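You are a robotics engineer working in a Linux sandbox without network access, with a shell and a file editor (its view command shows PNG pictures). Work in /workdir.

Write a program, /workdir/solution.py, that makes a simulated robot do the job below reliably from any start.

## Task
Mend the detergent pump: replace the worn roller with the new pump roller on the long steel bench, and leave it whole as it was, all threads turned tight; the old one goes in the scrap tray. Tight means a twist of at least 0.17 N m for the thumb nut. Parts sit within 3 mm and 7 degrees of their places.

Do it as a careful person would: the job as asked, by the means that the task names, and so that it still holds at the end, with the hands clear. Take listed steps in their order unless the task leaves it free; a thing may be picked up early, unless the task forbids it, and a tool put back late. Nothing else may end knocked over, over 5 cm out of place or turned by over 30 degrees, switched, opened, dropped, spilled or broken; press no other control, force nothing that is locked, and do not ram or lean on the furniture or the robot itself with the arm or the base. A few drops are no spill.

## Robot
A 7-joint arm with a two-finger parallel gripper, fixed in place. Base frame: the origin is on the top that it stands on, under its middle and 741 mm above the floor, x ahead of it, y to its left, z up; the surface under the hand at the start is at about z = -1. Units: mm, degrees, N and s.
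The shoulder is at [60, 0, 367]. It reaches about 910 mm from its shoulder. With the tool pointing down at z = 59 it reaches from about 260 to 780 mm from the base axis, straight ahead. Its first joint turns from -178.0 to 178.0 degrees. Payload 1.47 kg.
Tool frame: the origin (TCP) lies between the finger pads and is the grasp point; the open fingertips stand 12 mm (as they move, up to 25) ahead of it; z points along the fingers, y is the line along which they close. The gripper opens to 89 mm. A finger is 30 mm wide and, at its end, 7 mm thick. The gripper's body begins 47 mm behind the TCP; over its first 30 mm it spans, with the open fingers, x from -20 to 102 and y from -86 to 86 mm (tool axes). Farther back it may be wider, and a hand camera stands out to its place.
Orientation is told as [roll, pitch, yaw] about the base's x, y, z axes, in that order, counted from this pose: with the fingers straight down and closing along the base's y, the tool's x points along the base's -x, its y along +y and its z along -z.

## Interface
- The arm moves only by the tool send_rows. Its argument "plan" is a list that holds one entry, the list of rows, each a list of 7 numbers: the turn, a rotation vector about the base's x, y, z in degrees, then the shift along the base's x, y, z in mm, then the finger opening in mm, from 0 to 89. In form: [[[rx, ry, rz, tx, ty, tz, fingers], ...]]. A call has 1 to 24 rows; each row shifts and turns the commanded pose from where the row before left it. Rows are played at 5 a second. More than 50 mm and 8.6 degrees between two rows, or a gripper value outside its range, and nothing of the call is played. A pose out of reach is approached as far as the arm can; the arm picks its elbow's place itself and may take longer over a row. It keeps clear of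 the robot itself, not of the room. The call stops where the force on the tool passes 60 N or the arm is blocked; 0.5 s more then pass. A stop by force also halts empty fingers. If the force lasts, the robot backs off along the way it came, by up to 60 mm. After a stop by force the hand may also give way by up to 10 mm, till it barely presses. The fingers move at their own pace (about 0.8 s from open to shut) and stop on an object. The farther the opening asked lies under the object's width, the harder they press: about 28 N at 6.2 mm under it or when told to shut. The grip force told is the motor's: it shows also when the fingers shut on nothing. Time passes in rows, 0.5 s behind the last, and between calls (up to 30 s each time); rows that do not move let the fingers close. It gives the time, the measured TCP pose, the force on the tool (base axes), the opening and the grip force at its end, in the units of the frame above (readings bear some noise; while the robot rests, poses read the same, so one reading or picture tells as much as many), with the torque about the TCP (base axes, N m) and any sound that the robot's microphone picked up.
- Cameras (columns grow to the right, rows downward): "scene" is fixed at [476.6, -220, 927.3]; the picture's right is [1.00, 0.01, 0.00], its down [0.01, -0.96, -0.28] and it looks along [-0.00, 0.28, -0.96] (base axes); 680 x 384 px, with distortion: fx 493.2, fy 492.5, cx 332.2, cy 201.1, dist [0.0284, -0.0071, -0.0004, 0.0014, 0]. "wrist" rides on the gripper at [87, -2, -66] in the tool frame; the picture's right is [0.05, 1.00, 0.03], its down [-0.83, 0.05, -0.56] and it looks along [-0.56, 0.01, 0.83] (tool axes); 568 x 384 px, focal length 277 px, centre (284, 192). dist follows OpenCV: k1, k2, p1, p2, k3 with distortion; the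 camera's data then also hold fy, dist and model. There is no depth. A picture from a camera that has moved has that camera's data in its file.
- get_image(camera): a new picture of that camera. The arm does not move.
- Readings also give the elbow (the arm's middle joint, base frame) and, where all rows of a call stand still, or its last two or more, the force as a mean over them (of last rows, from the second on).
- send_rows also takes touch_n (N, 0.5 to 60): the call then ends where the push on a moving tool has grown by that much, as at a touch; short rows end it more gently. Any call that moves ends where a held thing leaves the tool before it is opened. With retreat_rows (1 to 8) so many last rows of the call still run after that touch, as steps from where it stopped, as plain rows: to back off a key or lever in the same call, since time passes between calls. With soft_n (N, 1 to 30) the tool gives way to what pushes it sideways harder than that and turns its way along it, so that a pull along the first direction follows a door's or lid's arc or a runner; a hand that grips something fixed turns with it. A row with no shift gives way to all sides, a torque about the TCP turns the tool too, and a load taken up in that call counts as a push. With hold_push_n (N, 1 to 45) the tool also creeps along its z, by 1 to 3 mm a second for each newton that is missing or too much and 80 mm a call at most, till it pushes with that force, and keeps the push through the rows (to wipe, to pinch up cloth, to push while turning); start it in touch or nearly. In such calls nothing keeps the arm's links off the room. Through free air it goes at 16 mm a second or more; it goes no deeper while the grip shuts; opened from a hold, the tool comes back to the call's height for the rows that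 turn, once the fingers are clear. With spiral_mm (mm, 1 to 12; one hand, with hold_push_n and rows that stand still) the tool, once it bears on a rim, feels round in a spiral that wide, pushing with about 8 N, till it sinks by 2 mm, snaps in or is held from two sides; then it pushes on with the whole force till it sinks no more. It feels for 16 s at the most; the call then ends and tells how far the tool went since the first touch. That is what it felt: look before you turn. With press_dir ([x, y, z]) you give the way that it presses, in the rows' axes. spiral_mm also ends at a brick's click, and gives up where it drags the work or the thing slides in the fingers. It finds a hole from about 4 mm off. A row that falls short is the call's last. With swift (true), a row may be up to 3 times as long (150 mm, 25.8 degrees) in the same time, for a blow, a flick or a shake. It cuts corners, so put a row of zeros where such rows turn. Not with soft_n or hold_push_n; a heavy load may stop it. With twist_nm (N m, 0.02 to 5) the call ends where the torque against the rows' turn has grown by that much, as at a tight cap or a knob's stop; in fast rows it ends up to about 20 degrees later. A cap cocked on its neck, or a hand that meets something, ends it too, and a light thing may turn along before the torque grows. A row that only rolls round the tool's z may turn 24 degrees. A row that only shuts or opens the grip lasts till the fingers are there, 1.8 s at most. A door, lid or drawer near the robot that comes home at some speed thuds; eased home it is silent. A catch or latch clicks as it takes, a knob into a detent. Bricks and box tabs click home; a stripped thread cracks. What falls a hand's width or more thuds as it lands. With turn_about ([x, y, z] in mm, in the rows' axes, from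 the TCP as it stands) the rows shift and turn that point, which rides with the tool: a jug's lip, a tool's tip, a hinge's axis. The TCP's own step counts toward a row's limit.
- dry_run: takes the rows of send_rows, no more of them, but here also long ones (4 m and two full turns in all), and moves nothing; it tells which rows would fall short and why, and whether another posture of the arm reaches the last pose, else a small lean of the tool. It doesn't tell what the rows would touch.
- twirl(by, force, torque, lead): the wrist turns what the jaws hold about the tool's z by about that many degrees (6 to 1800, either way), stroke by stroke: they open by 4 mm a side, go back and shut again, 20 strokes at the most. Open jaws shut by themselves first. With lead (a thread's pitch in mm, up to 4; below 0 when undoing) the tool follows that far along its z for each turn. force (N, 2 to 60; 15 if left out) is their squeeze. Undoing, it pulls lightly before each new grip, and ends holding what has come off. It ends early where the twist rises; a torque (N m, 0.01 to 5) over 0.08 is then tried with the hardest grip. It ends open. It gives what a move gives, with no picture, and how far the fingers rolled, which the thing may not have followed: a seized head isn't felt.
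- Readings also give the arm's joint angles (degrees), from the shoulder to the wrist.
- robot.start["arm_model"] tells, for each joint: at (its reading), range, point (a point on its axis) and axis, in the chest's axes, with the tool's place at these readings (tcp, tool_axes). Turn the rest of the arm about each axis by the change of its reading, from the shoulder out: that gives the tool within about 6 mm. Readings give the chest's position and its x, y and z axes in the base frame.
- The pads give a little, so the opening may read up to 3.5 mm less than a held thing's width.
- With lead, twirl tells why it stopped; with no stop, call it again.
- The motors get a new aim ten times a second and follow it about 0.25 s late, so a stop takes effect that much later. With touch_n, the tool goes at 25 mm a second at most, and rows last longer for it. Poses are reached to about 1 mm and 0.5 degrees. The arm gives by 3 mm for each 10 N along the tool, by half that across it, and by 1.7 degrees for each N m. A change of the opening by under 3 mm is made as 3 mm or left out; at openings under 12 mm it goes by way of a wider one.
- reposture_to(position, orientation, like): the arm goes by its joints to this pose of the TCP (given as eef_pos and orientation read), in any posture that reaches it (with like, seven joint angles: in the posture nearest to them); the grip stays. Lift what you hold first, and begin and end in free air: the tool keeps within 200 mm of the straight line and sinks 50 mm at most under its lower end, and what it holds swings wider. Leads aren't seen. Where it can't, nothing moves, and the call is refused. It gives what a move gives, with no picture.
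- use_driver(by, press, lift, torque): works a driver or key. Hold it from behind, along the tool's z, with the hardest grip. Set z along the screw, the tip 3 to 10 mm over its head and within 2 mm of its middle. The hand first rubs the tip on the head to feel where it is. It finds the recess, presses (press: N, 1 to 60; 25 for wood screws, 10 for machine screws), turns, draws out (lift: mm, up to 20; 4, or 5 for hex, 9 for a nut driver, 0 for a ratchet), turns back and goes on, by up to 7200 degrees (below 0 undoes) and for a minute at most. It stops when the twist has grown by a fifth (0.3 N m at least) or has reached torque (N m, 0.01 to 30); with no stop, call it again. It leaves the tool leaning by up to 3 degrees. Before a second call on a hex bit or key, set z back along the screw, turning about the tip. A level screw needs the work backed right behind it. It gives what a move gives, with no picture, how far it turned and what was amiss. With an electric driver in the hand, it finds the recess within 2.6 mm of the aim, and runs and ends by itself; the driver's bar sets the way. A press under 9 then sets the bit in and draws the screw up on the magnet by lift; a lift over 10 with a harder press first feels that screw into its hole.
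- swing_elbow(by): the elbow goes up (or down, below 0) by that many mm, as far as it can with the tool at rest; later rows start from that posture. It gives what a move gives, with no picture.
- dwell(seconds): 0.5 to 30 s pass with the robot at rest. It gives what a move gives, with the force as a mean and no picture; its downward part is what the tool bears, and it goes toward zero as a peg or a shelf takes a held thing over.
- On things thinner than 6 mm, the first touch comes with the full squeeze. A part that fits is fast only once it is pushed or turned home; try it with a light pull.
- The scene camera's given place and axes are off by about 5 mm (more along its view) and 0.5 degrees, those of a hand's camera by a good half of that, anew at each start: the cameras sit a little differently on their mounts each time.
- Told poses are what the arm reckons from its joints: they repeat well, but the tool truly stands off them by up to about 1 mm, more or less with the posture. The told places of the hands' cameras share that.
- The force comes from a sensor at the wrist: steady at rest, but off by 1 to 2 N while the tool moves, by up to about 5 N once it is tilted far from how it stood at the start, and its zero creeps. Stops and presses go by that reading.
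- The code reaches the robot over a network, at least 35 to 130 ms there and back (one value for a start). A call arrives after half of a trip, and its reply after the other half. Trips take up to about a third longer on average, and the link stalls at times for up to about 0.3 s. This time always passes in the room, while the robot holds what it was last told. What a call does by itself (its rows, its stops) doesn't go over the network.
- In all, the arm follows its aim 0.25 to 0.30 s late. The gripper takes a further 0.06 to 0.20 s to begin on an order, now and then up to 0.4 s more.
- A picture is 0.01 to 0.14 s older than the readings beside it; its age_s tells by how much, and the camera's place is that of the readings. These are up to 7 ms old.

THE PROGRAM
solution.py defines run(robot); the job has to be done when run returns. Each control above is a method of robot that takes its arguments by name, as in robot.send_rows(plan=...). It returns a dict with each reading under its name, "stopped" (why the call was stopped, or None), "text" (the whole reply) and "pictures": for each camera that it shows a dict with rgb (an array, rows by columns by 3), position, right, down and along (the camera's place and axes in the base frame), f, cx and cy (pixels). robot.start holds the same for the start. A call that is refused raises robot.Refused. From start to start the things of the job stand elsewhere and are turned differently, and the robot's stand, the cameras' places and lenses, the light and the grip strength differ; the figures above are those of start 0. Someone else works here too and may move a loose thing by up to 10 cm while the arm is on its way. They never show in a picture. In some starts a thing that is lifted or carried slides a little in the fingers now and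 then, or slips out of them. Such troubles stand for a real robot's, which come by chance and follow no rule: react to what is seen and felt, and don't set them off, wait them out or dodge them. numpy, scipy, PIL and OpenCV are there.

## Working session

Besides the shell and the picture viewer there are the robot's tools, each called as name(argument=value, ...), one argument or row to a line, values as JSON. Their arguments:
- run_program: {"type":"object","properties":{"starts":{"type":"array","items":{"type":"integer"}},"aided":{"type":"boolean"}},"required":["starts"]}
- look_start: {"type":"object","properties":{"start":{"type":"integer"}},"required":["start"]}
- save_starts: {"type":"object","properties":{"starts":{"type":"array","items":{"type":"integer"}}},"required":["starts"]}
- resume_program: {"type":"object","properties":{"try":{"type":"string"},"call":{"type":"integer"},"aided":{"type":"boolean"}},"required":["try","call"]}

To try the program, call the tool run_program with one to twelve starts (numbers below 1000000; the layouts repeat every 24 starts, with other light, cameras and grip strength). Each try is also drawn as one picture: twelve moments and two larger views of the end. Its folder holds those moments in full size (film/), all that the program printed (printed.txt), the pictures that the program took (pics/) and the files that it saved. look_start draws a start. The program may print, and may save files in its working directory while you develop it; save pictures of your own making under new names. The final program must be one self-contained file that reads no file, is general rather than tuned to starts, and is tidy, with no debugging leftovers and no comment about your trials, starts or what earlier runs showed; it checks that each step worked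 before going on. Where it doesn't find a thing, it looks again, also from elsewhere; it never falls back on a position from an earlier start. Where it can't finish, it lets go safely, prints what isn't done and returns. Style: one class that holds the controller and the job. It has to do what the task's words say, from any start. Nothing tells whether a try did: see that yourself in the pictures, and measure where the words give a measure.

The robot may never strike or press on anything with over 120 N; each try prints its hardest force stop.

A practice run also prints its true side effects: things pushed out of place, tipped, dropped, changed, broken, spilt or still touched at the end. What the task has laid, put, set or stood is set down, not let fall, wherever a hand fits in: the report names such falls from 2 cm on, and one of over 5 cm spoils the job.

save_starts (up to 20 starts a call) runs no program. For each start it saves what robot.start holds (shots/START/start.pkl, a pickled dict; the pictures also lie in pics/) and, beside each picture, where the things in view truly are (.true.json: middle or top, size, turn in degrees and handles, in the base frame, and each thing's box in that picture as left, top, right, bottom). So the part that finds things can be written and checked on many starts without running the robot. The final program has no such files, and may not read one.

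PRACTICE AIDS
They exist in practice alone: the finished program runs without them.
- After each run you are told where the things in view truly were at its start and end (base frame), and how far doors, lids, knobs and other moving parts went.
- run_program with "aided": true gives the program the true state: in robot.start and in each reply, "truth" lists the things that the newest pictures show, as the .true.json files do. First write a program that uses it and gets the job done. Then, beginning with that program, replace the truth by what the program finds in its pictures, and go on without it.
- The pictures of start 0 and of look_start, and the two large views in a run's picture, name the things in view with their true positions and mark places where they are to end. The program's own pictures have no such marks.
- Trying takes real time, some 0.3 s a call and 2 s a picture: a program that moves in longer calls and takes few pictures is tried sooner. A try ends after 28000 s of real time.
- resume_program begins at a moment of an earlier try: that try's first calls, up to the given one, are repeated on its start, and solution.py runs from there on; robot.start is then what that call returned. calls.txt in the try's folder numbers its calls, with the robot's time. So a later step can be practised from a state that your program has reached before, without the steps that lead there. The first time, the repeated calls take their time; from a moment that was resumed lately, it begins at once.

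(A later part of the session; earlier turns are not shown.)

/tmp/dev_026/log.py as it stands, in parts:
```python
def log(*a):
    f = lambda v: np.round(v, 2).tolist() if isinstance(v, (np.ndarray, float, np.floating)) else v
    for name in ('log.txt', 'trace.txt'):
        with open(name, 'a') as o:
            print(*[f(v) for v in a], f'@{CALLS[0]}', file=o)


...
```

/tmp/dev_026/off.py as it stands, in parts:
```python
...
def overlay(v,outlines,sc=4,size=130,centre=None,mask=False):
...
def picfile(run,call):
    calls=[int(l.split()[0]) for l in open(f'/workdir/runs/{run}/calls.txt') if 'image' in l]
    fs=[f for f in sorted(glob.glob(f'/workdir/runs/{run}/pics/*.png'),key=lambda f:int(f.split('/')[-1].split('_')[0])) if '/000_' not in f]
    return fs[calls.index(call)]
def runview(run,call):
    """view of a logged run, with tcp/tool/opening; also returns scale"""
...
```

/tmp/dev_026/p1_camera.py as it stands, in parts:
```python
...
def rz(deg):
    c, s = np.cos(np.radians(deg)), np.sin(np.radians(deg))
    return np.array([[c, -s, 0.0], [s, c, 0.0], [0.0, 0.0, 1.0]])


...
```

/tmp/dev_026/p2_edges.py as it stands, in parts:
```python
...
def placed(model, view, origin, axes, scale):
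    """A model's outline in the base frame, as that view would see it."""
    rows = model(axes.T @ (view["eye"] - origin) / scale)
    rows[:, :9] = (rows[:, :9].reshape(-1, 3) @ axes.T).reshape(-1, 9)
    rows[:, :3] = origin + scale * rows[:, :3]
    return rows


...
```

run_program(
  starts=[36,40,41,42,43,44,45,46,47,48,49,4],
  aided=true,
)

```text
start 36: the program ran to its end; ended at 811 s after 512 calls; force stops 0; side effects: none; picture: runs/026_start36/film.png
truly, at the start (base frame, mm): pump roller middle [491.0, 298.0, 50.0], turned 14.0 degrees; pump roller middle [479.0, 190.0, 3.0], turned -138.0 degrees; pump roller middle [503.0, 338.0, 50.0], turned 14.0 degrees; roller retainer middle [507.0, 321.0, 70.0], turned 14.0 degrees; pump cover middle [508.0, 315.0, 69.0], turned 14.0 degrees; thumb nut middle [449.0, 300.0, 97.0], turned 14.0 degrees; thumb nut middle [568.0, 330.0, 98.0], turned -134.0 degrees; worn roller middle [531.0, 308.0, 50.0], turned 14.0 degrees; scrap tray top [656.0, 350.0, -5.0], turned 15.0 degrees; detergent pump middle [511.0, 304.0, 43.0], turned 14.0 degrees; tumbler middle [635.0, 60.0, 37.0], turned -120.0 degrees; pivot pin middle [256.0, 373.0, -3.0], turned -82.0 degrees
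truly, at the end (base frame, mm): pump roller middle [492.0, 296.0, 50.0], turned 15.0 degrees; pump roller middle [532.0, 306.0, 50.0], turned -62.0 degrees; pump roller middle [504.0, 335.0, 50.0], turned 14.0 degrees; roller retainer middle [508.0, 318.0, 70.0], turned 14.0 degrees; pump cover middle [510.0, 312.0, 69.0], turned 14.0 degrees; thumb nut middle [450.0, 298.0, 97.0], turned 19.0 degrees; thumb nut middle [569.0, 327.0, 97.0], turned 75.0 degrees; worn roller middle [657.0, 351.0, 7.0], turned 30.0 degrees; scrap tray top [656.0, 350.0, -5.0], turned 15.0 degrees; detergent pump middle [512.0, 302.0, 43.0], turned 14.0 degrees; leaflet middle [478.0, 525.0, 124.0], turned 8.0 degrees; scrap tray middle [656.0, 350.0, 5.0], turned 15.0 degrees; pizza box left back ear middle [768.0, 330.0, -8.0], turned to 0.0 degrees (shut 90.0, open 0.0); pizza box left lid wing middle [763.0, 436.0, -8.0], turned to 0.0 degrees (shut 90.0, open 0.0); tumbler middle [635.0, 60.0, 37.0], turned -120.0 degrees; pizza box left side middle [782.0, 223.0, -8.0], turned to 0.0 degrees (shut 90.0, open 0.0)
truly, parts that move: pizza box left back ear turns from 90 (shut) to 0 (open) degrees: 0 at the start, 0 to 0 on the way, 0 at the end; pizza box left lid wing turns from 90 (shut) to 0 (open) degrees: 0 at the start, 0 to 0 on the way, 0 at the end; pizza box left side turns from 90 (shut) to 0 (open) degrees: 0 at the start, 0 to 0 on the way, 0 at the end; pizza box left front ear turns from 90 (shut) to 0 (open) degrees: 0 at the start, 0 to 0 on the way, 0 at the end; pizza box back wall turns from 90 (shut) to 0 (open) degrees: -0 at the start, -0 to -0 on the way, -0 at the end; pizza box lid turns from 90 (shut) to 0 (open) degrees: 0 at the start, 0 to 0 on the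 way, 0 at the end

start 40: the program ran to its end; ended at 796 s after 513 calls; force stops 0; side effects: none; picture: runs/026_start40/film.png
truly, at the start (base frame, mm): pump roller middle [283.0, 358.0, 8.0], turned -64.0 degrees; pump roller middle [416.0, 296.0, 55.0], turned 4.0 degrees; pump roller middle [393.0, 330.0, 55.0], turned 4.0 degrees; roller retainer middle [394.0, 313.0, 76.0], turned 4.0 degrees; pump cover middle [395.0, 307.0, 75.0], turned 4.0 degrees; thumb nut middle [333.0, 302.0, 104.0], turned -132.0 degrees; thumb nut middle [456.0, 311.0, 102.0], turned 4.0 degrees; worn roller middle [375.0, 293.0, 55.0], turned 4.0 degrees; scrap tray top [560.0, 251.0, 0.0], turned 90.0 degrees; ice cream tap middle [-73.0, 340.0, 62.0], turned 17.0 degrees; draw lever middle [69.0, 354.0, 28.0], turned 19.0 degrees; draw lever middle [50.0, 445.0, 28.0], turned 32.0 degrees; draw lever middle [90.0, 292.0, 28.0], turned -1.0 degrees; pivot pin middle [151.0, 352.0, 2.0], turned -81.0 degrees; leaflet middle [-96.0, 578.0, 128.0], turned 9.0 degrees; leaflet middle [370.0, 507.0, 128.0], turned 9.0 degrees
truly, at the end (base frame, mm): pump roller middle [375.0, 292.0, 55.0], turned -84.0 degrees; pump roller middle [416.0, 294.0, 55.0], turned 4.0 degrees; pump roller middle [393.0, 329.0, 55.0], turned 4.0 degrees; roller retainer middle [395.0, 311.0, 76.0], turned 4.0 degrees; pump cover middle [395.0, 305.0, 75.0], turned 4.0 degrees; thumb nut middle [333.0, 301.0, 102.0], turned -143.0 degrees; thumb nut middle [456.0, 309.0, 102.0], turned 67.0 degrees; worn roller middle [560.0, 252.0, 12.0], turned 56.0 degrees; scrap tray top [560.0, 251.0, 0.0], turned 90.0 degrees; detergent pump middle [395.0, 294.0, 48.0], turned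 4.0 degrees; leaflet middle [370.0, 507.0, 128.0], turned 9.0 degrees; scrap tray middle [560.0, 251.0, 10.0], turned 90.0 degrees; pizza box left back ear middle [664.0, 317.0, -3.0], turned to 0.0 degrees (shut 90.0, open 0.0); pizza box left lid wing middle [657.0, 423.0, -3.0], turned to 0.0 degrees (shut 90.0, open 0.0); pizza box left side middle [679.0, 210.0, -3.0], turned to 0.0 degrees (shut 90.0, open 0.0); pivot pin middle [151.0, 352.0, 2.0], turned -81.0 degrees
truly, parts that move: pizza box left back ear turns from 90 (shut) to 0 (open) degrees: 0 at the start, 0 to 0 on the way, 0 at the end; pizza box left lid wing turns from 90 (shut) to 0 (open) degrees: 0 at the start, 0 to 0 on the way, 0 at the end; pizza box left side turns from 90 (shut) to 0 (open) degrees: 0 at the start, 0 to 0 on the way, 0 at the end; pizza box left front ear turns from 90 (shut) to 0 (open) degrees: 0 at the start, 0 to 0 on the way, 0 at the end; pizza box front wall turns from 90 (shut) to 0 (open) degrees: -0 at the start, -0 to -0 on the way, -0 at the end; pizza box lid turns from 90 (shut) to 0 (open) degrees: 0 at the start, 0 to 0 on the way, 0 at the end; pizza box back wall turns from 90 (shut) to 0 (open) degrees: -0 at the start, -0 to -0 on the way, -0 at the end

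start 41: the program ran to its end; ended at 853 s after 560 calls; force stops 0; side effects: none; picture: runs/026_start41/film.png
truly, at the start (base frame, mm): pump roller middle [245.0, 473.0, 56.0], turned 56.0 degrees; pump roller middle [268.0, 507.0, 56.0], turned 56.0 degrees; pump roller middle [397.0, 473.0, 9.0], turned -102.0 degrees; roller retainer middle [242.0, 500.0, 76.0], turned 56.0 degrees; pump cover middle [247.0, 496.0, 75.0], turned 56.0 degrees; thumb nut middle [212.0, 446.0, 103.0], turned 121.0 degrees; thumb nut middle [281.0, 547.0, 102.0], turned 56.0 degrees; scrap tray top [327.0, 634.0, 1.0], turned 35.0 degrees; carbon cartridge middle [401.0, 341.0, 110.0], turned -23.0 degrees; sediment cartridge middle [524.0, 443.0, 110.0], turned -77.0 degrees; dish soap bottle middle [279.0, 242.0, 127.0], turned 69.0 degrees; pizza box left front ear middle [580.0, 531.0, -1.0], turned to 0.0 degrees (shut 90.0, open 0.0); detergent pump middle [255.0, 490.0, 48.0], turned 56.0 degrees
truly, at the end (base frame, mm): pump roller middle [246.0, 473.0, 56.0], turned 55.0 degrees; pump roller middle [269.0, 507.0, 56.0], turned 55.0 degrees; pump roller middle [228.0, 510.0, 56.0], turned -103.0 degrees; roller retainer middle [243.0, 500.0, 76.0], turned 55.0 degrees; pump cover middle [248.0, 497.0, 75.0], turned 55.0 degrees; thumb nut middle [213.0, 446.0, 102.0], turned 47.0 degrees; thumb nut middle [282.0, 546.0, 102.0], turned 135.0 degrees; worn roller middle [326.0, 634.0, 13.0], turned 42.0 degrees; scrap tray top [327.0, 634.0, 1.0], turned 35.0 degrees; detergent pump middle [256.0, 490.0, 48.0], turned 55.0 degrees; carbon cartridge middle [401.0, 341.0, 110.0], turned -23.0 degrees; scrap tray middle [327.0, 634.0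, 11.0], turned 35.0 degrees; leaflet middle [80.0, 672.0, 130.0], turned 44.0 degrees; sediment cartridge middle [524.0, 443.0, 110.0], turned -77.0 degrees; dish soap bottle middle [279.0, 242.0, 127.0], turned 69.0 degrees; pizza box left back ear middle [430.0, 687.0, -1.0], turned to 0.0 degrees (shut 90.0, open 0.0)
truly, parts that move: pizza box left front ear turns from 90 (shut) to 0 (open) degrees: 0 at the start, 0 to 0 on the way, 0 at the end; pizza box left side turns from 90 (shut) to 0 (open) degrees: 0 at the start, 0 to 0 on the way, 0 at the end; pizza box left back ear turns from 90 (shut) to 0 (open) degrees: 0 at the start, 0 to 0 on the way, 0 at the end; pizza box left lid wing turns from 90 (shut) to 0 (open) degrees: 0 at the start, 0 to 0 on the way, 0 at the end; pizza box back wall turns from 90 (shut) to 0 (open) degrees: -0 at the start, -0 to -0 on the way, -0 at the end; pizza box lid turns from 90 (shut) to 0 (open) degrees: 0 at the start, 0 to 0 on the way, 0 at the end

start 42: the program ran to its end; ended at 814 s after 522 calls; force stops 0; side effects: none; picture: runs/026_start42/film.png
truly, at the start (base frame, mm): pump roller middle [479.0, -375.0, 52.0], turned -65.0 degrees; pump roller middle [496.0, -412.0, 52.0], turned -65.0 degrees; pump roller middle [360.0, -308.0, 4.0], turned -121.0 degrees; roller retainer middle [504.0, -386.0, 72.0], turned -65.0 degrees; pump cover middle [498.0, -389.0, 71.0], turned -65.0 degrees; thumb nut middle [473.0, -333.0, 100.0], turned 163.0 degrees; thumb nut middle [524.0, -445.0, 100.0], turned 177.0 degrees; worn roller middle [520.0, -379.0, 52.0], turned -65.0 degrees; scrap tray top [593.0, -536.0, -4.0], turned 179.0 degrees; sanitiser bottle middle [234.0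, -390.0, 127.0], turned 1.0 degrees; kitchen roll middle [328.0, -552.0, 107.0], turned 157.0 degrees
truly, at the end (base frame, mm): pump roller middle [478.0, -375.0, 52.0], turned -65.0 degrees; pump roller middle [495.0, -413.0, 52.0], turned -65.0 degrees; pump roller middle [519.0, -379.0, 52.0], turned -140.0 degrees; roller retainer middle [502.0, -387.0, 72.0], turned -65.0 degrees; pump cover middle [497.0, -390.0, 71.0], turned -65.0 degrees; thumb nut middle [471.0, -333.0, 98.0], turned -138.0 degrees; thumb nut middle [522.0, -445.0, 98.0], turned -112.0 degrees; worn roller middle [602.0, -541.0, 8.0], turned -26.0 degrees; scrap tray top [593.0, -536.0, -4.0], turned 179.0 degrees; kitchen roll middle [328.0, -552.0, 107.0], turned 157.0 degrees; detergent pump middle [487.0, -393.0, 44.0], turned -65.0 degrees; scrap tray middle [593.0, -536.0, 6.0], turned 179.0 degrees; leaflet middle [712.0, -251.0, 125.0], turned -55.0 degrees; sanitiser bottle middle [234.0, -390.0, 127.0], turned 1.0 degrees; pizza box left back ear middle [651.0, -617.0, -6.0], turned to 0.0 degrees (shut 90.0, open 0.0); pizza box left side middle [563.0, -679.0, -6.0], turned to 0.0 degrees (shut 90.0, open 0.0)
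truly, parts that move: pizza box left back ear turns from 90 (shut) to 0 (open) degrees: 0 at the start, 0 to 0 on the way, 0 at the end; pizza box left side turns from 90 (shut) to 0 (open) degrees: 0 at the start, 0 to 0 on the way, 0 at the end; pizza box left lid wing turns from 90 (shut) to 0 (open) degrees: 0 at the start, 0 to 0 on the way, 0 at the end; pizza box left front ear turns from 90 (shut) to 0 (open) degrees: 0 at the start, 0 to 0 on the way, 0 at the end; pizza box back wall turns from 90 (shut) to 0 (open) degrees: -0 at the start, -0 to -0 on the way, -0 at the end

start 43: the program ran to its end; ended at 747 s after 503 calls; force stops 0; side effects: none; picture: runs/026_start43/film.png
truly, at the start (base frame, mm): pump roller middle [342.0, 436.0, 5.0], turned -164.0 degrees; pump roller middle [295.0, 562.0, 52.0], turned 52.0 degrees; pump roller middle [255.0, 568.0, 52.0], turned 52.0 degrees; roller retainer middle [269.0, 557.0, 72.0], turned 52.0 degrees; pump cover middle [273.0, 554.0, 71.0], turned 52.0 degrees; thumb nut middle [236.0, 506.0, 99.0], turned -62.0 degrees; thumb nut middle [311.0, 601.0, 99.0], turned -123.0 degrees; worn roller middle [270.0, 530.0, 52.0], turned 52.0 degrees; scrap tray top [369.0, 684.0, -3.0], turned -67.0 degrees; sanitiser bottle middle [509.0, 421.0, 128.0], turned 78.0 degrees; detergent pump middle [282.0, 547.0, 44.0], turned 52.0 degrees; leaflet middle [147.0, 712.0, 126.0], turned 40.0 degrees
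truly, at the end (base frame, mm): pump roller middle [270.0, 531.0, 52.0], turned -144.0 degrees; pump roller middle [295.0, 562.0, 52.0], turned 52.0 degrees; pump roller middle [255.0, 569.0, 52.0], turned 52.0 degrees; roller retainer middle [269.0, 558.0, 72.0], turned 52.0 degrees; pump cover middle [274.0, 554.0, 71.0], turned 51.0 degrees; thumb nut middle [236.0, 506.0, 98.0], turned 61.0 degrees; thumb nut middle [311.0, 601.0, 98.0], turned 81.0 degrees; worn roller middle [367.0, 685.0, 9.0], turned 96.0 degrees; scrap tray top [369.0, 685.0, -3.0], turned -67.0 degrees; leaflet middle [147.0, 712.0, 126.0], turned 40.0 degrees; detergent pump middle [282.0, 547.0, 44.0], turned 52.0 degrees; scrap tray middle [369.0, 685.0, 7.0], turned -67.0 degrees; sanitiser bottle middle [509.0, 421.0, 128.0], turned 78.0 degrees; pizza box left back ear middle [497.0, 705.0, -5.0], turned to 0.0 degrees (shut 90.0, open 0.0); pizza box left lid wing middle [435.0, 792.0, -5.0], turned to 0.0 degrees (shut 90.0, open 0.0); pizza box left side middle [567.0, 623.0, -5.0], turned to 0.0 degrees (shut 90.0, open 0.0)
truly, parts that move: pizza box left back ear turns from 90 (shut) to 0 (open) degrees: 0 at the start, 0 to 0 on the way, 0 at the end; pizza box left side turns from 90 (shut) to 0 (open) degrees: 0 at the start, 0 to 0 on the way, 0 at the end; pizza box left front ear turns from 90 (shut) to 0 (open) degrees: 0 at the start, 0 to 0 on the way, 0 at the end; pizza box left lid wing turns from 90 (shut) to 0 (open) degrees: 0 at the start, 0 to 0 on the way, 0 at the end; pizza box lid turns from 90 (shut) to 0 (open) degrees: 0 at the start, 0 to 0 on the way, 0 at the end

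start 44: the program ran to its end; ended at 652 s after 448 calls; force stops 0; side effects: none; picture: runs/026_start44/film.png
truly, at the start (base frame, mm): pump roller middle [242.0, 221.0, 51.0], turned 14.0 degrees; pump roller middle [412.0, 357.0, 6.0], turned 123.0 degrees; pump roller middle [253.0, 258.0, 51.0], turned 15.0 degrees; roller retainer middle [257.0, 242.0, 70.0], turned 15.0 degrees; pump cover middle [258.0, 237.0, 69.0], turned 15.0 degrees; thumb nut middle [202.0, 222.0, 96.0], turned 162.0 degrees; thumb nut middle [314.0, 251.0, 95.0], turned 15.0 degrees; worn roller middle [280.0, 231.0, 51.0], turned 15.0 degrees; scrap tray top [426.0, 187.0, -1.0], turned 28.0 degrees; draw lever middle [-62.0, 392.0, 27.0], turned 23.0 degrees; draw lever middle [-45.0, 320.0, 27.0], turned 9.0 degrees; leaflet middle [235.0, 475.0, 127.0], turned 11.0 degrees; draw lever middle [-23.0, 257.0, 27.0], turned 3.0 degrees; pivot pin middle [48.0, 289.0, 2.0], turned -44.0 degrees; ice cream tap middle [-192.0, 293.0, 63.0], turned 5.0 degrees; leaflet middle [-233.0, 525.0, 127.0], turned 11.0 degrees
truly, at the end (base frame, mm): pump roller middle [242.0, 221.0, 51.0], turned 15.0 degrees; pump roller middle [412.0, 357.0, 6.0], turned 123.0 degrees; pump roller middle [253.0, 258.0, 51.0], turned 15.0 degrees; roller retainer middle [369.0, 266.0, 3.0], turned 15.0 degrees; pump cover middle [314.0, 101.0, 28.0], turned 4.0 degrees; thumb nut middle [155.0, 309.0, 4.0], turned -103.0 degrees; thumb nut middle [347.0, 318.0, 4.0], turned 120.0 degrees; worn roller middle [291.0, 348.0, 6.0], turned -45.0 degrees; scrap tray top [426.0, 187.0, -1.0], turned 28.0 degrees; leaflet middle [235.0, 475.0, 127.0], turned 11.0 degrees;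 detergent pump middle [261.0, 227.0, 44.0], turned 15.0 degrees; scrap tray middle [426.0, 187.0, 9.0], turned 28.0 degrees; pivot pin middle [48.0, 289.0, 2.0], turned -44.0 degrees; pizza box left lid wing middle [525.0, 404.0, -4.0], turned to 0.0 degrees (shut 90.0, open 0.0); pizza box left back ear middle [537.0, 297.0, -4.0], turned to 0.0 degrees (shut 90.0, open 0.0); carbon cartridge middle [483.0, 26.0, 108.0], turned 118.0 degrees
truly, parts that move: pizza box left side turns from 90 (shut) to 0 (open) degrees: 0 at the start, 0 to 0 on the way, 0 at the end; pizza box left front ear turns from 90 (shut) to 0 (open) degrees: 0 at the start, 0 to 0 on the way, 0 at the end; pizza box left back ear turns from 90 (shut) to 0 (open) degrees: 0 at the start, 0 to 0 on the way, 0 at the end; pizza box left lid wing turns from 90 (shut) to 0 (open) degrees: 0 at the start, 0 to 0 on the way, 0 at the end; pizza box lid turns from 90 (shut) to 0 (open) degrees: 0 at the start, 0 to 0 on the way, 0 at the end; pizza box back wall turns from 90 (shut) to 0 (open) degrees: -0 at the start, -0 to -0 on the way, -0 at the end; pizza box lid flap turns from 90 (shut) to 0 (open) degrees: 0 at the start, 0 to 0 on the way, 0 at the end
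Stopped, as the scrap tray could not be made out. Not done: put the worn roller in the scrap tray, fit the new roller, refit the retainer, refit the cover, fasten the second thumb nut, fasten the first thumb nut.

start 45: the program ran to its end; ended at 860 s after 539 calls; force stops 0; side effects: none; picture: runs/026_start45/film.png
truly, at the start (base frame, mm): pump roller middle [136.0, 292.0, 10.0], turned -85.0 degrees; pump roller middle [185.0, 480.0, 55.0], turned 46.0 degrees; pump roller middle [146.0, 490.0, 55.0], turned 46.0 degrees; roller retainer middle [159.0, 478.0, 75.0], turned 46.0 degrees; pump cover middle [163.0, 474.0, 74.0], turned 46.0 degrees; thumb nut middle [122.0, 431.0, 100.0], turned 46.0 degrees; thumb nut middle [204.0, 517.0, 100.0], turned 46.0 degrees; worn roller middle [157.0, 452.0, 55.0], turned 46.0 degrees; scrap tray top [297.0, 551.0, 2.0], turned -104.0 degrees; leaflet middle [6.0, 602.0, 131.0], turned 50.0 degrees; detergent pump middle [171.0, 467.0, 48.0], turned 46.0 degrees; pivot pin middle [-97.0, 365.0, 5.0], turned -37.0 degrees; draw lever middle [-148.0, 336.0, 30.0], turned 59.0 degrees; draw lever middle [-85.0, 286.0, 30.0], turned 56.0 degrees; draw lever middle [-217.0, 396.0, 30.0], turned 34.0 degrees; carbon cartridge middle [306.0, 353.0, 111.0], turned 157.0 degrees
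truly, at the end (base frame, mm): pump roller middle [158.0, 451.0, 55.0], turned -104.0 degrees; pump roller middle [185.0, 480.0, 55.0], turned 46.0 degrees; pump roller middle [147.0, 490.0, 55.0], turned 46.0 degrees; roller retainer middle [160.0, 478.0, 75.0], turned 46.0 degrees; pump cover middle [164.0, 474.0, 74.0], turned 46.0 degrees; thumb nut middle [122.0, 431.0, 100.0], turned 66.0 degrees; thumb nut middle [205.0, 516.0, 100.0], turned -16.0 degrees; worn roller middle [297.0, 551.0, 14.0], turned 67.0 degrees; scrap tray top [297.0, 551.0, 2.0], turned -104.0 degrees; carbon cartridge middle [306.0, 353.0, 111.0], turned 157.0 degrees; detergent pump middle [171.0, 466.0, 48.0], turned 46.0 degrees; leaflet middle [6.0, 602.0, 131.0], turned 50.0 degrees; scrap tray middle [297.0, 551.0, 12.0], turned -104.0 degrees; pizza box left back ear middle [327.0, 675.0, 0.0], turned to 0.0 degrees (shut 90.0, open 0.0); pizza box left side middle [407.0, 604.0, 0.0], turned to 0.0 degrees (shut 90.0, open 0.0); pizza box left lid wing middle [252.0, 751.0, 0.0], turned to 0.0 degrees (shut 90.0, open 0.0)
truly, parts that move: pizza box left back ear turns from 90 (shut) to 0 (open) degrees: 0 at the start, 0 to 0 on the way, 0 at the end; pizza box left side turns from 90 (shut) to 0 (open) degrees: 0 at the start, 0 to 0 on the way, 0 at the end; pizza box left front ear turns from 90 (shut) to 0 (open) degrees: 0 at the start, 0 to 0 on the way, 0 at the end; pizza box left lid wing turns from 90 (shut) to 0 (open) degrees: 0 at the start, 0 to 0 on the way, 0 at the end; pizza box back wall turns from 90 (shut) to 0 (open) degrees: -0 at the start, -0 to -0 on the way, -0 at the end; pizza box front wall turns from 90 (shut) to 0 (open) degrees: -0 at the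 start, -0 to -0 on the way, -0 at the end

start 46: the program ran to its end; ended at 930 s after 645 calls; force stops 0; side effects: none; picture: runs/026_start46/film.png
truly, at the start (base frame, mm): pump roller middle [235.0, -510.0, 57.0], turned -82.0 degrees; pump roller middle [348.0, -666.0, 11.0], turned -32.0 degrees; pump roller middle [273.0, -525.0, 57.0], turned -82.0 degrees; roller retainer middle [256.0, -527.0, 77.0], turned -82.0 degrees; pump cover middle [250.0, -528.0, 76.0], turned -82.0 degrees; thumb nut middle [241.0, -469.0, 103.0], turned 121.0 degrees; thumb nut middle [258.0, -587.0, 102.0], turned -82.0 degrees; worn roller middle [241.0, -550.0, 57.0], turned -82.0 degrees; scrap tray top [260.0, -667.0, 3.0], turned -91.0 degrees; detergent pump middle [239.0, -530.0, 50.0], turned -82.0 degrees; scrap tray middle [260.0, -667.0, 13.0], turned -91.0 degrees; pivot pin middle [334.0, -268.0, 6.0], turned -174.0 degrees; draw lever middle [241.0, -198.0, 31.0], turned -82.0 degrees; pizza box left front ear middle [65.0, -804.0, 1.0], turned to 0.0 degrees (shut 90.0, open 0.0); pizza box left side middle [173.0, -791.0, 1.0], turned to 0.0 degrees (shut 90.0, open 0.0); draw lever middle [332.0, -226.0, 31.0], turned -100.0 degrees
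truly, at the end (base frame, mm): pump roller middle [236.0, -510.0, 57.0], turned -82.0 degrees; pump roller middle [241.0, -549.0, 57.0], turned -22.0 degrees; pump roller middle [273.0, -525.0, 57.0], turned -82.0 degrees; roller retainer middle [256.0, -528.0, 77.0], turned -82.0 degrees; pump cover middle [250.0, -528.0, 76.0], turned -82.0 degrees; thumb nut middle [242.0, -469.0, 102.0], turned -175.0 degrees; thumb nut middle [258.0, -587.0, 102.0], turned -121.0 degrees; worn roller middle [259.0, -667.0, 15.0], turned -74.0 degrees; scrap tray top [260.0, -667.0, 3.0], turned -91.0 degrees; detergent pump middle [239.0, -529.0, 50.0], turned -82.0 degrees; scrap tray middle [260.0, -667.0, 13.0], turned -91.0 degrees; leaflet middle [481.0, -493.0, 132.0], turned -84.0 degrees; pizza box left back ear middle [280.0, -779.0, 1.0], turned to 0.0 degrees (shut 90.0, open 0.0); pizza box left side middle [173.0, -791.0, 1.0], turned to 0.0 degrees (shut 90.0, open 0.0); pizza box left lid wing middle [387.0, -776.0, 1.0], turned to 0.0 degrees (shut 90.0, open 0.0); pizza box left front ear middle [65.0, -804.0, 1.0], turned to 0.0 degrees (shut 90.0, open 0.0)
truly, parts that move: pizza box left front ear turns from 90 (shut) to 0 (open) degrees: 0 at the start, 0 to 0 on the way, 0 at the end; pizza box left side turns from 90 (shut) to 0 (open) degrees: 0 at the start, 0 to 0 on the way, 0 at the end; pizza box left back ear turns from 90 (shut) to 0 (open) degrees: 0 at the start, 0 to 0 on the way, 0 at the end; pizza box left lid wing turns from 90 (shut) to 0 (open) degrees: 0 at the start, 0 to 0 on the way, 0 at the end; pizza box front wall turns from 90 (shut) to 0 (open) degrees: -0 at the start, -0 to -0 on the way, -0 at the end; pizza box back wall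 turns from 90 (shut) to 0 (open) degrees: -0 at the start, -0 to -0 on the way, -0 at the end; pizza box lid turns from 90 (shut) to 0 (open) degrees: 0 at the start, 0 to 0 on the way, 0 at the end

start 47: the program ran to its end; ended at 819 s after 532 calls; force stops 0; side effects: none; picture: runs/026_start47/film.png
truly, at the start (base frame, mm): pump roller middle [531.0, 87.0, 51.0], turned -4.0 degrees; pump roller middle [572.0, 84.0, 51.0], turned -4.0 degrees; pump roller middle [582.0, -115.0, 4.0], turned -132.0 degrees; roller retainer middle [553.0, 103.0, 71.0], turned -4.0 degrees; pump cover middle [552.0, 97.0, 70.0], turned -4.0 degrees; thumb nut middle [492.0, 101.0, 97.0], turned -4.0 degrees; thumb nut middle [613.0, 93.0, 98.0], turned 160.0 degrees; worn roller middle [554.0, 120.0, 51.0], turned -4.0 degrees; scrap tray top [708.0, 40.0, -4.0], turned 64.0 degrees; leaflet middle [618.0, 292.0, 125.0], turned -14.0 degrees; draw lever middle [340.0, 337.0, 24.0], turned -38.0 degrees; draw lever middle [314.0, 269.0, 24.0], turned -5.0 degrees; pivot pin middle [357.0, 232.0, -1.0], turned -104.0 degrees; detergent pump middle [552.0, 86.0, 43.0], turned -4.0 degrees; draw lever middle [293.0, 183.0, 24.0], turned -20.0 degrees; ice cream tap middle [154.0, 286.0, 60.0], turned -14.0 degrees
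truly, at the end (base frame, mm): pump roller middle [530.0, 86.0, 51.0], turned -4.0 degrees; pump roller middle [571.0, 83.0, 51.0], turned -4.0 degrees; pump roller middle [553.0, 119.0, 51.0], turned -92.0 degrees; roller retainer middle [552.0, 102.0, 71.0], turned -4.0 degrees; pump cover middle [551.0, 97.0, 70.0], turned -4.0 degrees; thumb nut middle [491.0, 100.0, 97.0], turned 36.0 degrees; thumb nut middle [611.0, 92.0, 97.0], turned -95.0 degrees; worn roller middle [709.0, 40.0, 8.0], turned 52.0 degrees; scrap tray top [708.0, 40.0, -4.0], turned 64.0 degrees; leaflet middle [618.0, 292.0, 125.0], turned -14.0 degrees; detergent pump middle [550.0, 85.0, 43.0], turned -4.0 degrees; scrap tray middle [708.0, 40.0, 6.0], turned 64.0 degrees; pizza box left back ear middle [818.0, 4.0, -6.0], turned to 0.0 degrees (shut 90.0, open 0.0); pizza box left lid wing middle [852.0, 106.0, -6.0], turned to 0.0 degrees (shut 90.0, open 0.0); pizza box left side middle [792.0, -100.0, -6.0], turned to 0.0 degrees (shut 90.0, open 0.0); pivot pin middle [357.0, 232.0, -1.0], turned -104.0 degrees
truly, parts that move: pizza box left back ear turns from 90 (shut) to 0 (open) degrees: 0 at the start, 0 to 0 on the way, 0 at the end; pizza box left side turns from 90 (shut) to 0 (open) degrees: 0 at the start, 0 to 0 on the way, 0 at the end; pizza box left front ear turns from 90 (shut) to 0 (open) degrees: 0 at the start, 0 to 0 on the way, 0 at the end; pizza box left lid wing turns from 90 (shut) to 0 (open) degrees: 0 at the start, 0 to 0 on the way, 0 at the end; pizza box back wall turns from 90 (shut) to 0 (open) degrees: -0 at the start, -0 to -0 on the way, -0 at the end; pizza box lid turns from 90 (shut) to 0 (open) degrees: 0 at the start, 0 to 0 on the way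, 0 at the end; pizza box front wall turns from 90 (shut) to 0 (open) degrees: -0 at the start, -0 to -0 on the way, -0 at the end; pizza box wall top turns from 90 (shut) to 0 (open) degrees: 0 at the start, 0 to 0 on the way, 0 at the end

start 48: the program ran to its end; ended at 748 s after 489 calls; force stops 0; side effects: none; picture: runs/026_start48/film.png
truly, at the start (base frame, mm): pump roller middle [280.0, 119.0, 10.0], turned 138.0 degrees; pump roller middle [493.0, 58.0, 56.0], turned -22.0 degrees; pump roller middle [487.0, 97.0, 56.0], turned -22.0 degrees; roller retainer middle [481.0, 81.0, 76.0], turned -22.0 degrees; pump cover middle [479.0, 76.0, 75.0], turned -22.0 degrees; thumb nut middle [424.0, 98.0, 102.0], turned 1.0 degrees; thumb nut middle [534.0, 54.0, 102.0], turned 7.0 degrees; worn roller middle [456.0, 73.0, 56.0], turned -22.0 degrees; scrap tray top [629.0, 10.0, 3.0], turned -10.0 degrees; detergent pump middle [475.0, 66.0, 49.0], turned -22.0 degrees; scrap tray middle [629.0, 10.0, 13.0], turned -10.0 degrees; pizza box left front ear middle [691.0, -191.0, 0.0], turned to 0.0 degrees (shut 90.0, open 0.0); pizza box left side middle [716.0, -85.0, 0.0], turned to 0.0 degrees (shut 90.0, open 0.0)
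truly, at the end (base frame, mm): pump roller middle [456.0, 72.0, 56.0], turned 128.0 degrees; pump roller middle [492.0, 57.0, 56.0], turned -22.0 degrees; pump roller middle [487.0, 96.0, 56.0], turned -22.0 degrees; roller retainer middle [481.0, 81.0, 76.0], turned -22.0 degrees; pump cover middle [479.0, 75.0, 75.0], turned -22.0 degrees; thumb nut middle [424.0, 97.0, 101.0], turned -101.0 degrees; thumb nut middle [534.0, 53.0, 101.0], turned -86.0 degrees; worn roller middle [630.0, 9.0, 14.0], turned 0.0 degrees; scrap tray top [629.0, 10.0, 3.0], turned -10.0 degrees; detergent pump middle [475.0, 65.0, 49.0], turned -22.0 degrees; scrap tray middle [629.0, 10.0, 13.0], turned -10.0 degrees; leaflet middle [541.0, 307.0, 131.0], turned -14.0 degrees; pizza box left back ear middle [742.0, 20.0, 0.0], turned to 0.0 degrees (shut 90.0, open 0.0); pizza box left side middle [716.0, -85.0, 0.0], turned to 0.0 degrees (shut 90.0, open 0.0); pizza box left lid wing middle [775.0, 121.0, 0.0], turned to 0.0 degrees (shut 90.0, open 0.0); pivot pin middle [280.0, 246.0, 5.0], turned -104.0 degrees
truly, parts that move: pizza box left front ear turns from 90 (shut) to 0 (open) degrees: 0 at the start, 0 to 0 on the way, 0 at the end; pizza box left side turns from 90 (shut) to 0 (open) degrees: 0 at the start, 0 to 0 on the way, 0 at the end; pizza box left back ear turns from 90 (shut) to 0 (open) degrees: 0 at the start, 0 to 0 on the way, 0 at the end; pizza box left lid wing turns from 90 (shut) to 0 (open) degrees: 0 at the start, 0 to 0 on the way, 0 at the end; pizza box lid turns from 90 (shut) to 0 (open) degrees: 0 at the start, 0 to 0 on the way, 0 at the end; pizza box back wall turns from 90 (shut) to 0 (open) degrees: -0 at the start, -0 to -0 on the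 way, -0 at the end

start 49: the program ran to its end; ended at 874 s after 530 calls; force stops 0; side effects: none; picture: runs/026_start49/film.png
truly, at the start (base frame, mm): pump roller middle [451.0, 343.0, 52.0], turned 28.0 degrees; pump roller middle [485.0, 362.0, 52.0], turned 28.0 degrees; pump roller middle [640.0, 342.0, 7.0], turned 160.0 degrees; roller retainer middle [460.0, 368.0, 71.0], turned 28.0 degrees; pump cover middle [463.0, 362.0, 70.0], turned 28.0 degrees; thumb nut middle [412.0, 335.0, 97.0], turned -47.0 degrees; thumb nut middle [514.0, 390.0, 96.0], turned 28.0 degrees; worn roller middle [452.0, 382.0, 52.0], turned 28.0 degrees; scrap tray top [607.0, 445.0, 0.0], turned 23.0 degrees; carbon cartridge middle [477.0, 110.0, 109.0], turned 97.0 degrees; dish soap bottle middle [287.0, 208.0, 126.0], turned -95.0 degrees
truly, at the end (base frame, mm): pump roller middle [463.0, 338.0, 52.0], turned 24.0 degrees; pump roller middle [497.0, 357.0, 52.0], turned 18.0 degrees; pump roller middle [464.0, 377.0, 52.0], turned -152.0 degrees; roller retainer middle [472.0, 362.0, 71.0], turned 29.0 degrees; pump cover middle [475.0, 357.0, 70.0], turned 29.0 degrees; thumb nut middle [424.0, 329.0, 96.0], turned 12.0 degrees; thumb nut middle [524.0, 386.0, 96.0], turned 4.0 degrees; worn roller middle [609.0, 446.0, 11.0], turned -11.0 degrees; scrap tray top [607.0, 445.0, 0.0], turned 23.0 degrees; detergent pump middle [479.0, 349.0, 45.0], turned 30.0 degrees; leaflet middle [426.0, 571.0, 129.0], turned 13.0 degrees; scrap tray middle [607.0, 445.0, 10.0], turned 23.0 degrees; carbon cartridge middle [477.0, 110.0, 109.0], turned 97.0 degrees; dish soap bottle middle [287.0, 208.0, 126.0], turned -95.0 degrees; pizza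 box left back ear middle [735.0, 406.0, -2.0], turned to 0.0 degrees (shut 90.0, open 0.0); pizza box left lid wing middle [719.0, 512.0, -2.0], turned to 0.0 degrees (shut 90.0, open 0.0)
truly, parts that move: pizza box left front ear turns from 90 (shut) to 0 (open) degrees: 0 at the start, 0 to 0 on the way, 0 at the end; pizza box left side turns from 90 (shut) to 0 (open) degrees: 0 at the start, 0 to 0 on the way, 0 at the end; pizza box left back ear turns from 90 (shut) to 0 (open) degrees: 0 at the start, 0 to 0 on the way, 0 at the end; pizza box left lid wing turns from 90 (shut) to 0 (open) degrees: 0 at the start, 0 to 0 on the way, 0 at the end; pizza box back wall turns from 90 (shut) to 0 (open) degrees: -0 at the start, -0 to -0 on the way, -0 at the end; pizza box lid turns from 90 (shut) to 0 (open) degrees: 0 at the start, 0 to 0 on the way, 0 at the end

start 4: the program ran to its end; ended at 568 s after 323 calls; force stops 0; side effects: none; picture: runs/026_start4/film.png
truly, at the start (base frame, mm): pump roller middle [107.0, 446.0, 49.0], turned 73.0 degrees; pump roller middle [54.0, 285.0, 4.0], turned 69.0 degrees; pump roller middle [80.0, 474.0, 49.0], turned 73.0 degrees; roller retainer middle [96.0, 470.0, 68.0], turned 73.0 degrees; pump cover middle [102.0, 468.0, 67.0], turned 73.0 degrees; thumb nut middle [85.0, 413.0, 92.0], turned 73.0 degrees; thumb nut middle [118.0, 523.0, 94.0], turned -76.0 degrees; worn roller middle [118.0, 483.0, 49.0], turned 73.0 degrees; scrap tray top [147.0, 603.0, -3.0], turned -127.0 degrees; detergent pump middle [111.0, 465.0, 41.0], turned 73.0 degrees; leaflet middle [-98.0, 595.0, 125.0], turned 56.0 degrees; carbon cartridge middle [257.0, 388.0, 106.0], turned -75.0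 degrees; pivot pin middle [-131.0, 328.0, 0.0], turned -34.0 degrees; scrap tray middle [147.0, 603.0, 7.0], turned -127.0 degrees; draw lever middle [-114.0, 234.0, 25.0], turned 47.0 degrees; draw lever middle [-188.0, 280.0, 25.0], turned 64.0 degrees
truly, at the end (base frame, mm): pump roller middle [107.0, 447.0, 49.0], turned 73.0 degrees; pump roller middle [81.0, 475.0, 49.0], turned 73.0 degrees; roller retainer middle [114.0, 335.0, 1.0], turned 54.0 degrees; pump cover middle [262.0, 501.0, 26.0], turned 133.0 degrees; thumb nut middle [182.0, 300.0, 2.0], turned -93.0 degrees; thumb nut middle [23.0, 365.0, 2.0], turned 75.0 degrees; worn roller middle [147.0, 602.0, 8.0], turned 52.0 degrees; scrap tray top [147.0, 603.0, -3.0], turned -127.0 degrees; carbon cartridge middle [257.0, 388.0, 106.0], turned -75.0 degrees; detergent pump middle [112.0, 465.0, 41.0], turned 73.0 degrees
truly, parts that move: pizza box left back ear turns from 90 (shut) to 0 (open) degrees: 0 at the start, 0 to 0 on the way, 0 at the end; pizza box left side turns from 90 (shut) to 0 (open) degrees: 0 at the start, 0 to 0 on the way, 0 at the end; pizza box left front ear turns from 90 (shut) to 0 (open) degrees: 0 at the start, 0 to 0 on the way, 0 at the end; pizza box left lid wing turns from 90 (shut) to 0 (open) degrees: 0 at the start, 0 to 0 on the way, 0 at the end; pizza box back wall turns from 90 (shut) to 0 (open) degrees: -0 at the start, -0 to -0 on the way, -0 at the end; pizza box lid turns from 90 (shut) to 0 (open) degrees: 0 at the start, 0 to 0 on the way, 0 at the end
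Stopped, as the hand cannot get to a place. Not done: fit the new roller, refit the retainer, refit the cover, fasten the second thumb nut, fasten the first thumb nut.
```

```bash
cd /workdir && grep -E "MISHAP|SLID|turn up" runs/026*/log.txt | cut -c10-190; echo; grep -E "^tray" runs/026_start44/log.txt | head -14 | cut -c1-120; echo; tail -32 runs/026_start4/log.txt | grep -v "^see " | cut -c1-160; grep -c REPOS runs/026*/log.txt | tr '\n' ' '; grep -h "^lookal" runs/026*/log.txt | awk '{print NF/2-1.5}' | tr '\n' ' '
```

```text
start4/log.txt:MISHAP refit the hand cannot get to a place [53.8, 285.6, 334.7] 45.5 @249
start4/log.txt:MISHAP refit the hand cannot get to a place [8.7, 414.8, 335.0] 29.7 @269
start4/log.txt:MISHAP refit the hand cannot get to a place [26.7, 268.0, 335.5] 29.7 @285
start4/log.txt:MISHAP refit the hand cannot get to a place [208.1, 225.7, 334.8] 45.5 @318
start44/log.txt:MISHAP scrap the scrap tray could not be made out [378.5, 163.9, 189.4] 18.7 @237
start44/log.txt:MISHAP scrap the scrap tray could not be made out [378.7, 163.6, 188.8] 18.7 @303
start44/log.txt:MISHAP scrap the scrap tray could not be made out [379.0, 164.2, 189.2] 18.7 @369
start44/log.txt:MISHAP scrap the scrap tray could not be made out [379.1, 163.9, 189.6] 18.7 @436
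start46/log.txt:MISHAP scrap the scrap tray could not be made out [245.4, -618.1, 194.9] 19.1 @251
start46/log.txt:MISHAP scrap the scrap tray could not be made out [245.6, -618.9, 194.6] 30.0 @327
start49/log.txt:SLID @112

tray [424.28, 186.81, 28.31, 1.0] [0.86, 1.0, 0.75, 1.0, 0.0] @61
tray [414.96, 181.26, 28.32, 1.0] [0.55] @204
tray [423.14, 186.87, 28.52, 1.02] [0.98] @211
tray [414.09, 180.8, 28.41, 1.0] [0.55] @215
tray [422.89, 186.56, 28.26, 1.02] [1.0] @222
tray [413.82, 180.54, 28.4, 1.0] [0.55] @226
tray [422.99, 186.7, 28.02, 1.02] [1.0] @233
tray [413.99, 180.55, 28.42, 1.0] [0.55] @237
tray [423.24, 186.68, 28.63, 1.02] [1.0] @266
tray [414.17, 180.66, 28.41, 1.0] [0.55] @270
tray [423.11, 186.7, 28.12, 1.02] [0.95] @277
tray [414.11, 180.54, 28.28, 1.0] [0.55] @281
tray [423.41, 186.7, 28.97, 1.02] [1.0] @288
tray [414.23, 180.89, 28.42, 1.0] [0.55] @292

seen new roller toppled [-163.19, 209.77, 3.51] 61.55 @318
MISHAP refit the hand cannot get to a place [208.1, 225.7, 334.8] 45.5 @318
truth [] @322
runs/026_start36/log.txt:1 runs/026_start4/log.txt:2 runs/026_start40/log.txt:0 runs/026_start41/log.txt:1 runs/026_start42/log.txt:1 runs/026_start43/log.txt:0 runs/026_start44/log.txt:1 runs/026_start45/log.txt:1 runs/026_start46/log.txt:1 runs/026_start47/log.txt:0 runs/026_start48/log.txt:2 runs/026_start49/log.txt:2 4.5 50.5 50.5 1.5 41.5 41.5 9.5 59.5 59.5 2.5 33.5 33.5 2.5 50.5 50.5 3.5 53.5 53.5 5.5 66.5 66.5 1 39.5 39.5 8.5 50.5 50.5 3.5 30.5 30.5 3.5 51.5 51.5 9.5 48.5 48.5 
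```

```bash
cd /workdir && awk -F@ '$2>=225' runs/026_start4/log.txt | grep -vE "^see |^pump" | cut -c1-170; grep -E "^see new" runs/026_start4/log.txt | awk -F'[][]' '{split($4,a,","); if (a[1]>0.5||a[2]>0.5) print}' | cut -c1-120 | head -20; grep -h "^tray" runs/02[16]*/log.txt | grep -E "\] \[[0-9.]+\] @" | awk -F'[][]' '{print $4}' | sort -n | tr '\n' ' '
cat > /tmp/v.py <<'EOF'
exec(open('/workdir/dev/off.py').read())
T=[]
for run,c,x in (('026_start44',204,[424.28,186.81,28.3]),('026_start46',251,[260,-667,-91])):
    cs=[int(l.split('@')[1]) for l in open(f'/workdir/runs/{run}/log.txt') if l.startswith('tray')]
    v=runview(run,cs[1])
    T.append(overlay(v,[placed(tray_outline,v,np.array([x[0],x[1],v['origin'][2]+28]),rz(x[2]),1)],sc=2,size=260))
im=np.array(Image.open(picfile('026_start4',321)).convert('RGB'))
Image.fromarray(np.vstack([np.hstack(T),cv2.resize(im,(1044,590))])).save('/workdir/dev/a.png')
EOF
python3 /tmp/v.py
```

```text
  true hold worn roller [0.54, 0.16, 24.7] tilt 0 lean 0 turn [-1] @225
tray [147.17, 602.4, 52.95, 0.99] [1.0] @225
pose room 15.43 [141.53, -3.88, 26.06] -20.79 0 @225
seat worn roller [0.28, 0.65, -0.19] @229
pose room 35.0 [92.1, -11.4, 194.0] 8.65 0 @231
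tray [147.14, 602.33, 52.98, 0.99] [1.0] @235
in tray [array([ 0.8,  0.8, 15. ])] @235
pose room -4.0 [-188.82, -6.41, 22.06] 30.0 0 @235
pose room -4.0 [-188.82, -6.41, 22.06] 30.0 0 @235
over new roller [0.05] [-2.94, -0.05, -0.0] -0.0 @239
seen new roller toppled [-162.84, 209.24, 3.51] 64.29 @249
MISHAP refit the hand cannot get to a place [53.8, 285.6, 334.7] 45.5 @249
truth [] @253
REPOSTURE 40.3 [77.4, -39.3, 10.6, 143.2, 7.1, 75.7, 62.7] @254
seen new roller toppled [-116.78, 241.14, 3.51] -37.69 @269
MISHAP refit the hand cannot get to a place [8.7, 414.8, 335.0] 29.7 @269
truth [] @273
seen new roller toppled [-180.09, 279.36, 3.51] -21.61 @285
MISHAP refit the hand cannot get to a place [26.7, 268.0, 335.5] 29.7 @285
truth [] @289
seen new roller bench [42.71, 192.44, 16.36] -21.61 @298
pose room -24.0 [-281.09, -22.97, 22.06] 100.0 32 @298
pose room -24.0 [-281.09, -22.97, 22.06] 100.0 32 @298
over new roller [0.0] [0.0, 0.0, 0.0] 0.0 @303
REPOSTURE -42.7 [95.9, -66.4, -30.6, 162.2, 4.4, 81.1, -91.3] @305
seen new roller toppled [-163.19, 209.77, 3.51] 61.55 @318
MISHAP refit the hand cannot get to a place [208.1, 225.7, 334.8] 45.5 @318
truth [] @322
see new roller 0.0 [53.4, 285.33, 16.37] [0.92, 0.52] @60
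see new roller 0.0 [-154.34, 218.35, 16.36] [0.29, 0.54] @249
see new roller 0.0 [-162.34, 205.55, 16.36] [0.22, 0.7] @249
see new roller 0.0 [-122.34, 243.95, 16.36] [0.31, 0.58] @249
see new roller 0.0 [-138.84, 97.24, 16.36] [0.02, 0.58] @266
see new roller 0.0 [-159.64, 214.04, 16.36] [0.35, 0.53] @269
see new roller 0.0 [-102.04, 210.84, 16.36] [0.29, 0.52] @269
see new roller 0.0 [-154.84, 217.24, 16.36] [0.26, 0.54] @269
see new roller 0.0 [-118.04, 242.84, 16.36] [0.28, 0.66] @269
see new roller 0.0 [-138.84, 97.24, 16.36] [0.02, 0.58] @269
see new roller 0.0 [-175.64, 276.44, 16.36] [0.53, 0.58] @269
see new roller 0.0 [-121.58, 244.34, 16.36] [0.31, 0.51] @282
see new roller 0.0 [-182.38, 188.34, 16.36] [0.18, 0.52] @285
see new roller 0.0 [-175.98, 274.74, 16.36] [0.54, 0.67] @285
see new roller 0.0 [-121.58, 244.34, 16.36] [0.29, 0.54] @285
see new roller 0.0 [42.31, 194.56, 16.36] [0.86, 0.5] @298
see new roller 0.0 [-155.69, 216.44, 16.36] [0.25, 0.63] @314
see new roller 0.0 [-122.09, 243.64, 16.36] [0.33, 0.65] @314
see new roller 0.0 [-174.89, 274.04, 16.36] [0.53, 0.62] @314
see new roller 0.0 [-122.09, 242.04, 16.36] [0.32, 0.6] @318
0.41 0.42 0.52 0.52 0.52 0.52 0.52 0.52 0.52 0.52 0.52 0.53 0.53 0.55 0.55 0.55 0.55 0.55 0.55 0.55 0.55 0.55 0.55 0.55 0.55 0.55 0.55 0.55 0.55 0.95 0.95 0.97 0.97 0.98 0.98 0.98 1.0 1.0 1.0 1.0 1.0 1.0 1.0 1.0 1.0 1.0 1.0 1.0 1.0 1.0 1.0 1.0 1.0 1.0 1.0 1.0 1.0 1.0 1.0 1.0 1.0 1.0 1.0 1.0 1.0 1.0 1.0 1.0 1.0 1.0 1.0 1.0 1.0 1.0 1.0 1.0 1.0 1.0 1.0 1.0 1.0 1.0 1.0 1.0 1.0 1.0 1.0 1.0 1.0 1.0 1.0 1.0 1.0 1.0 1.0 1.0 1.0 1.0 1.0 1.0 1.0 
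```

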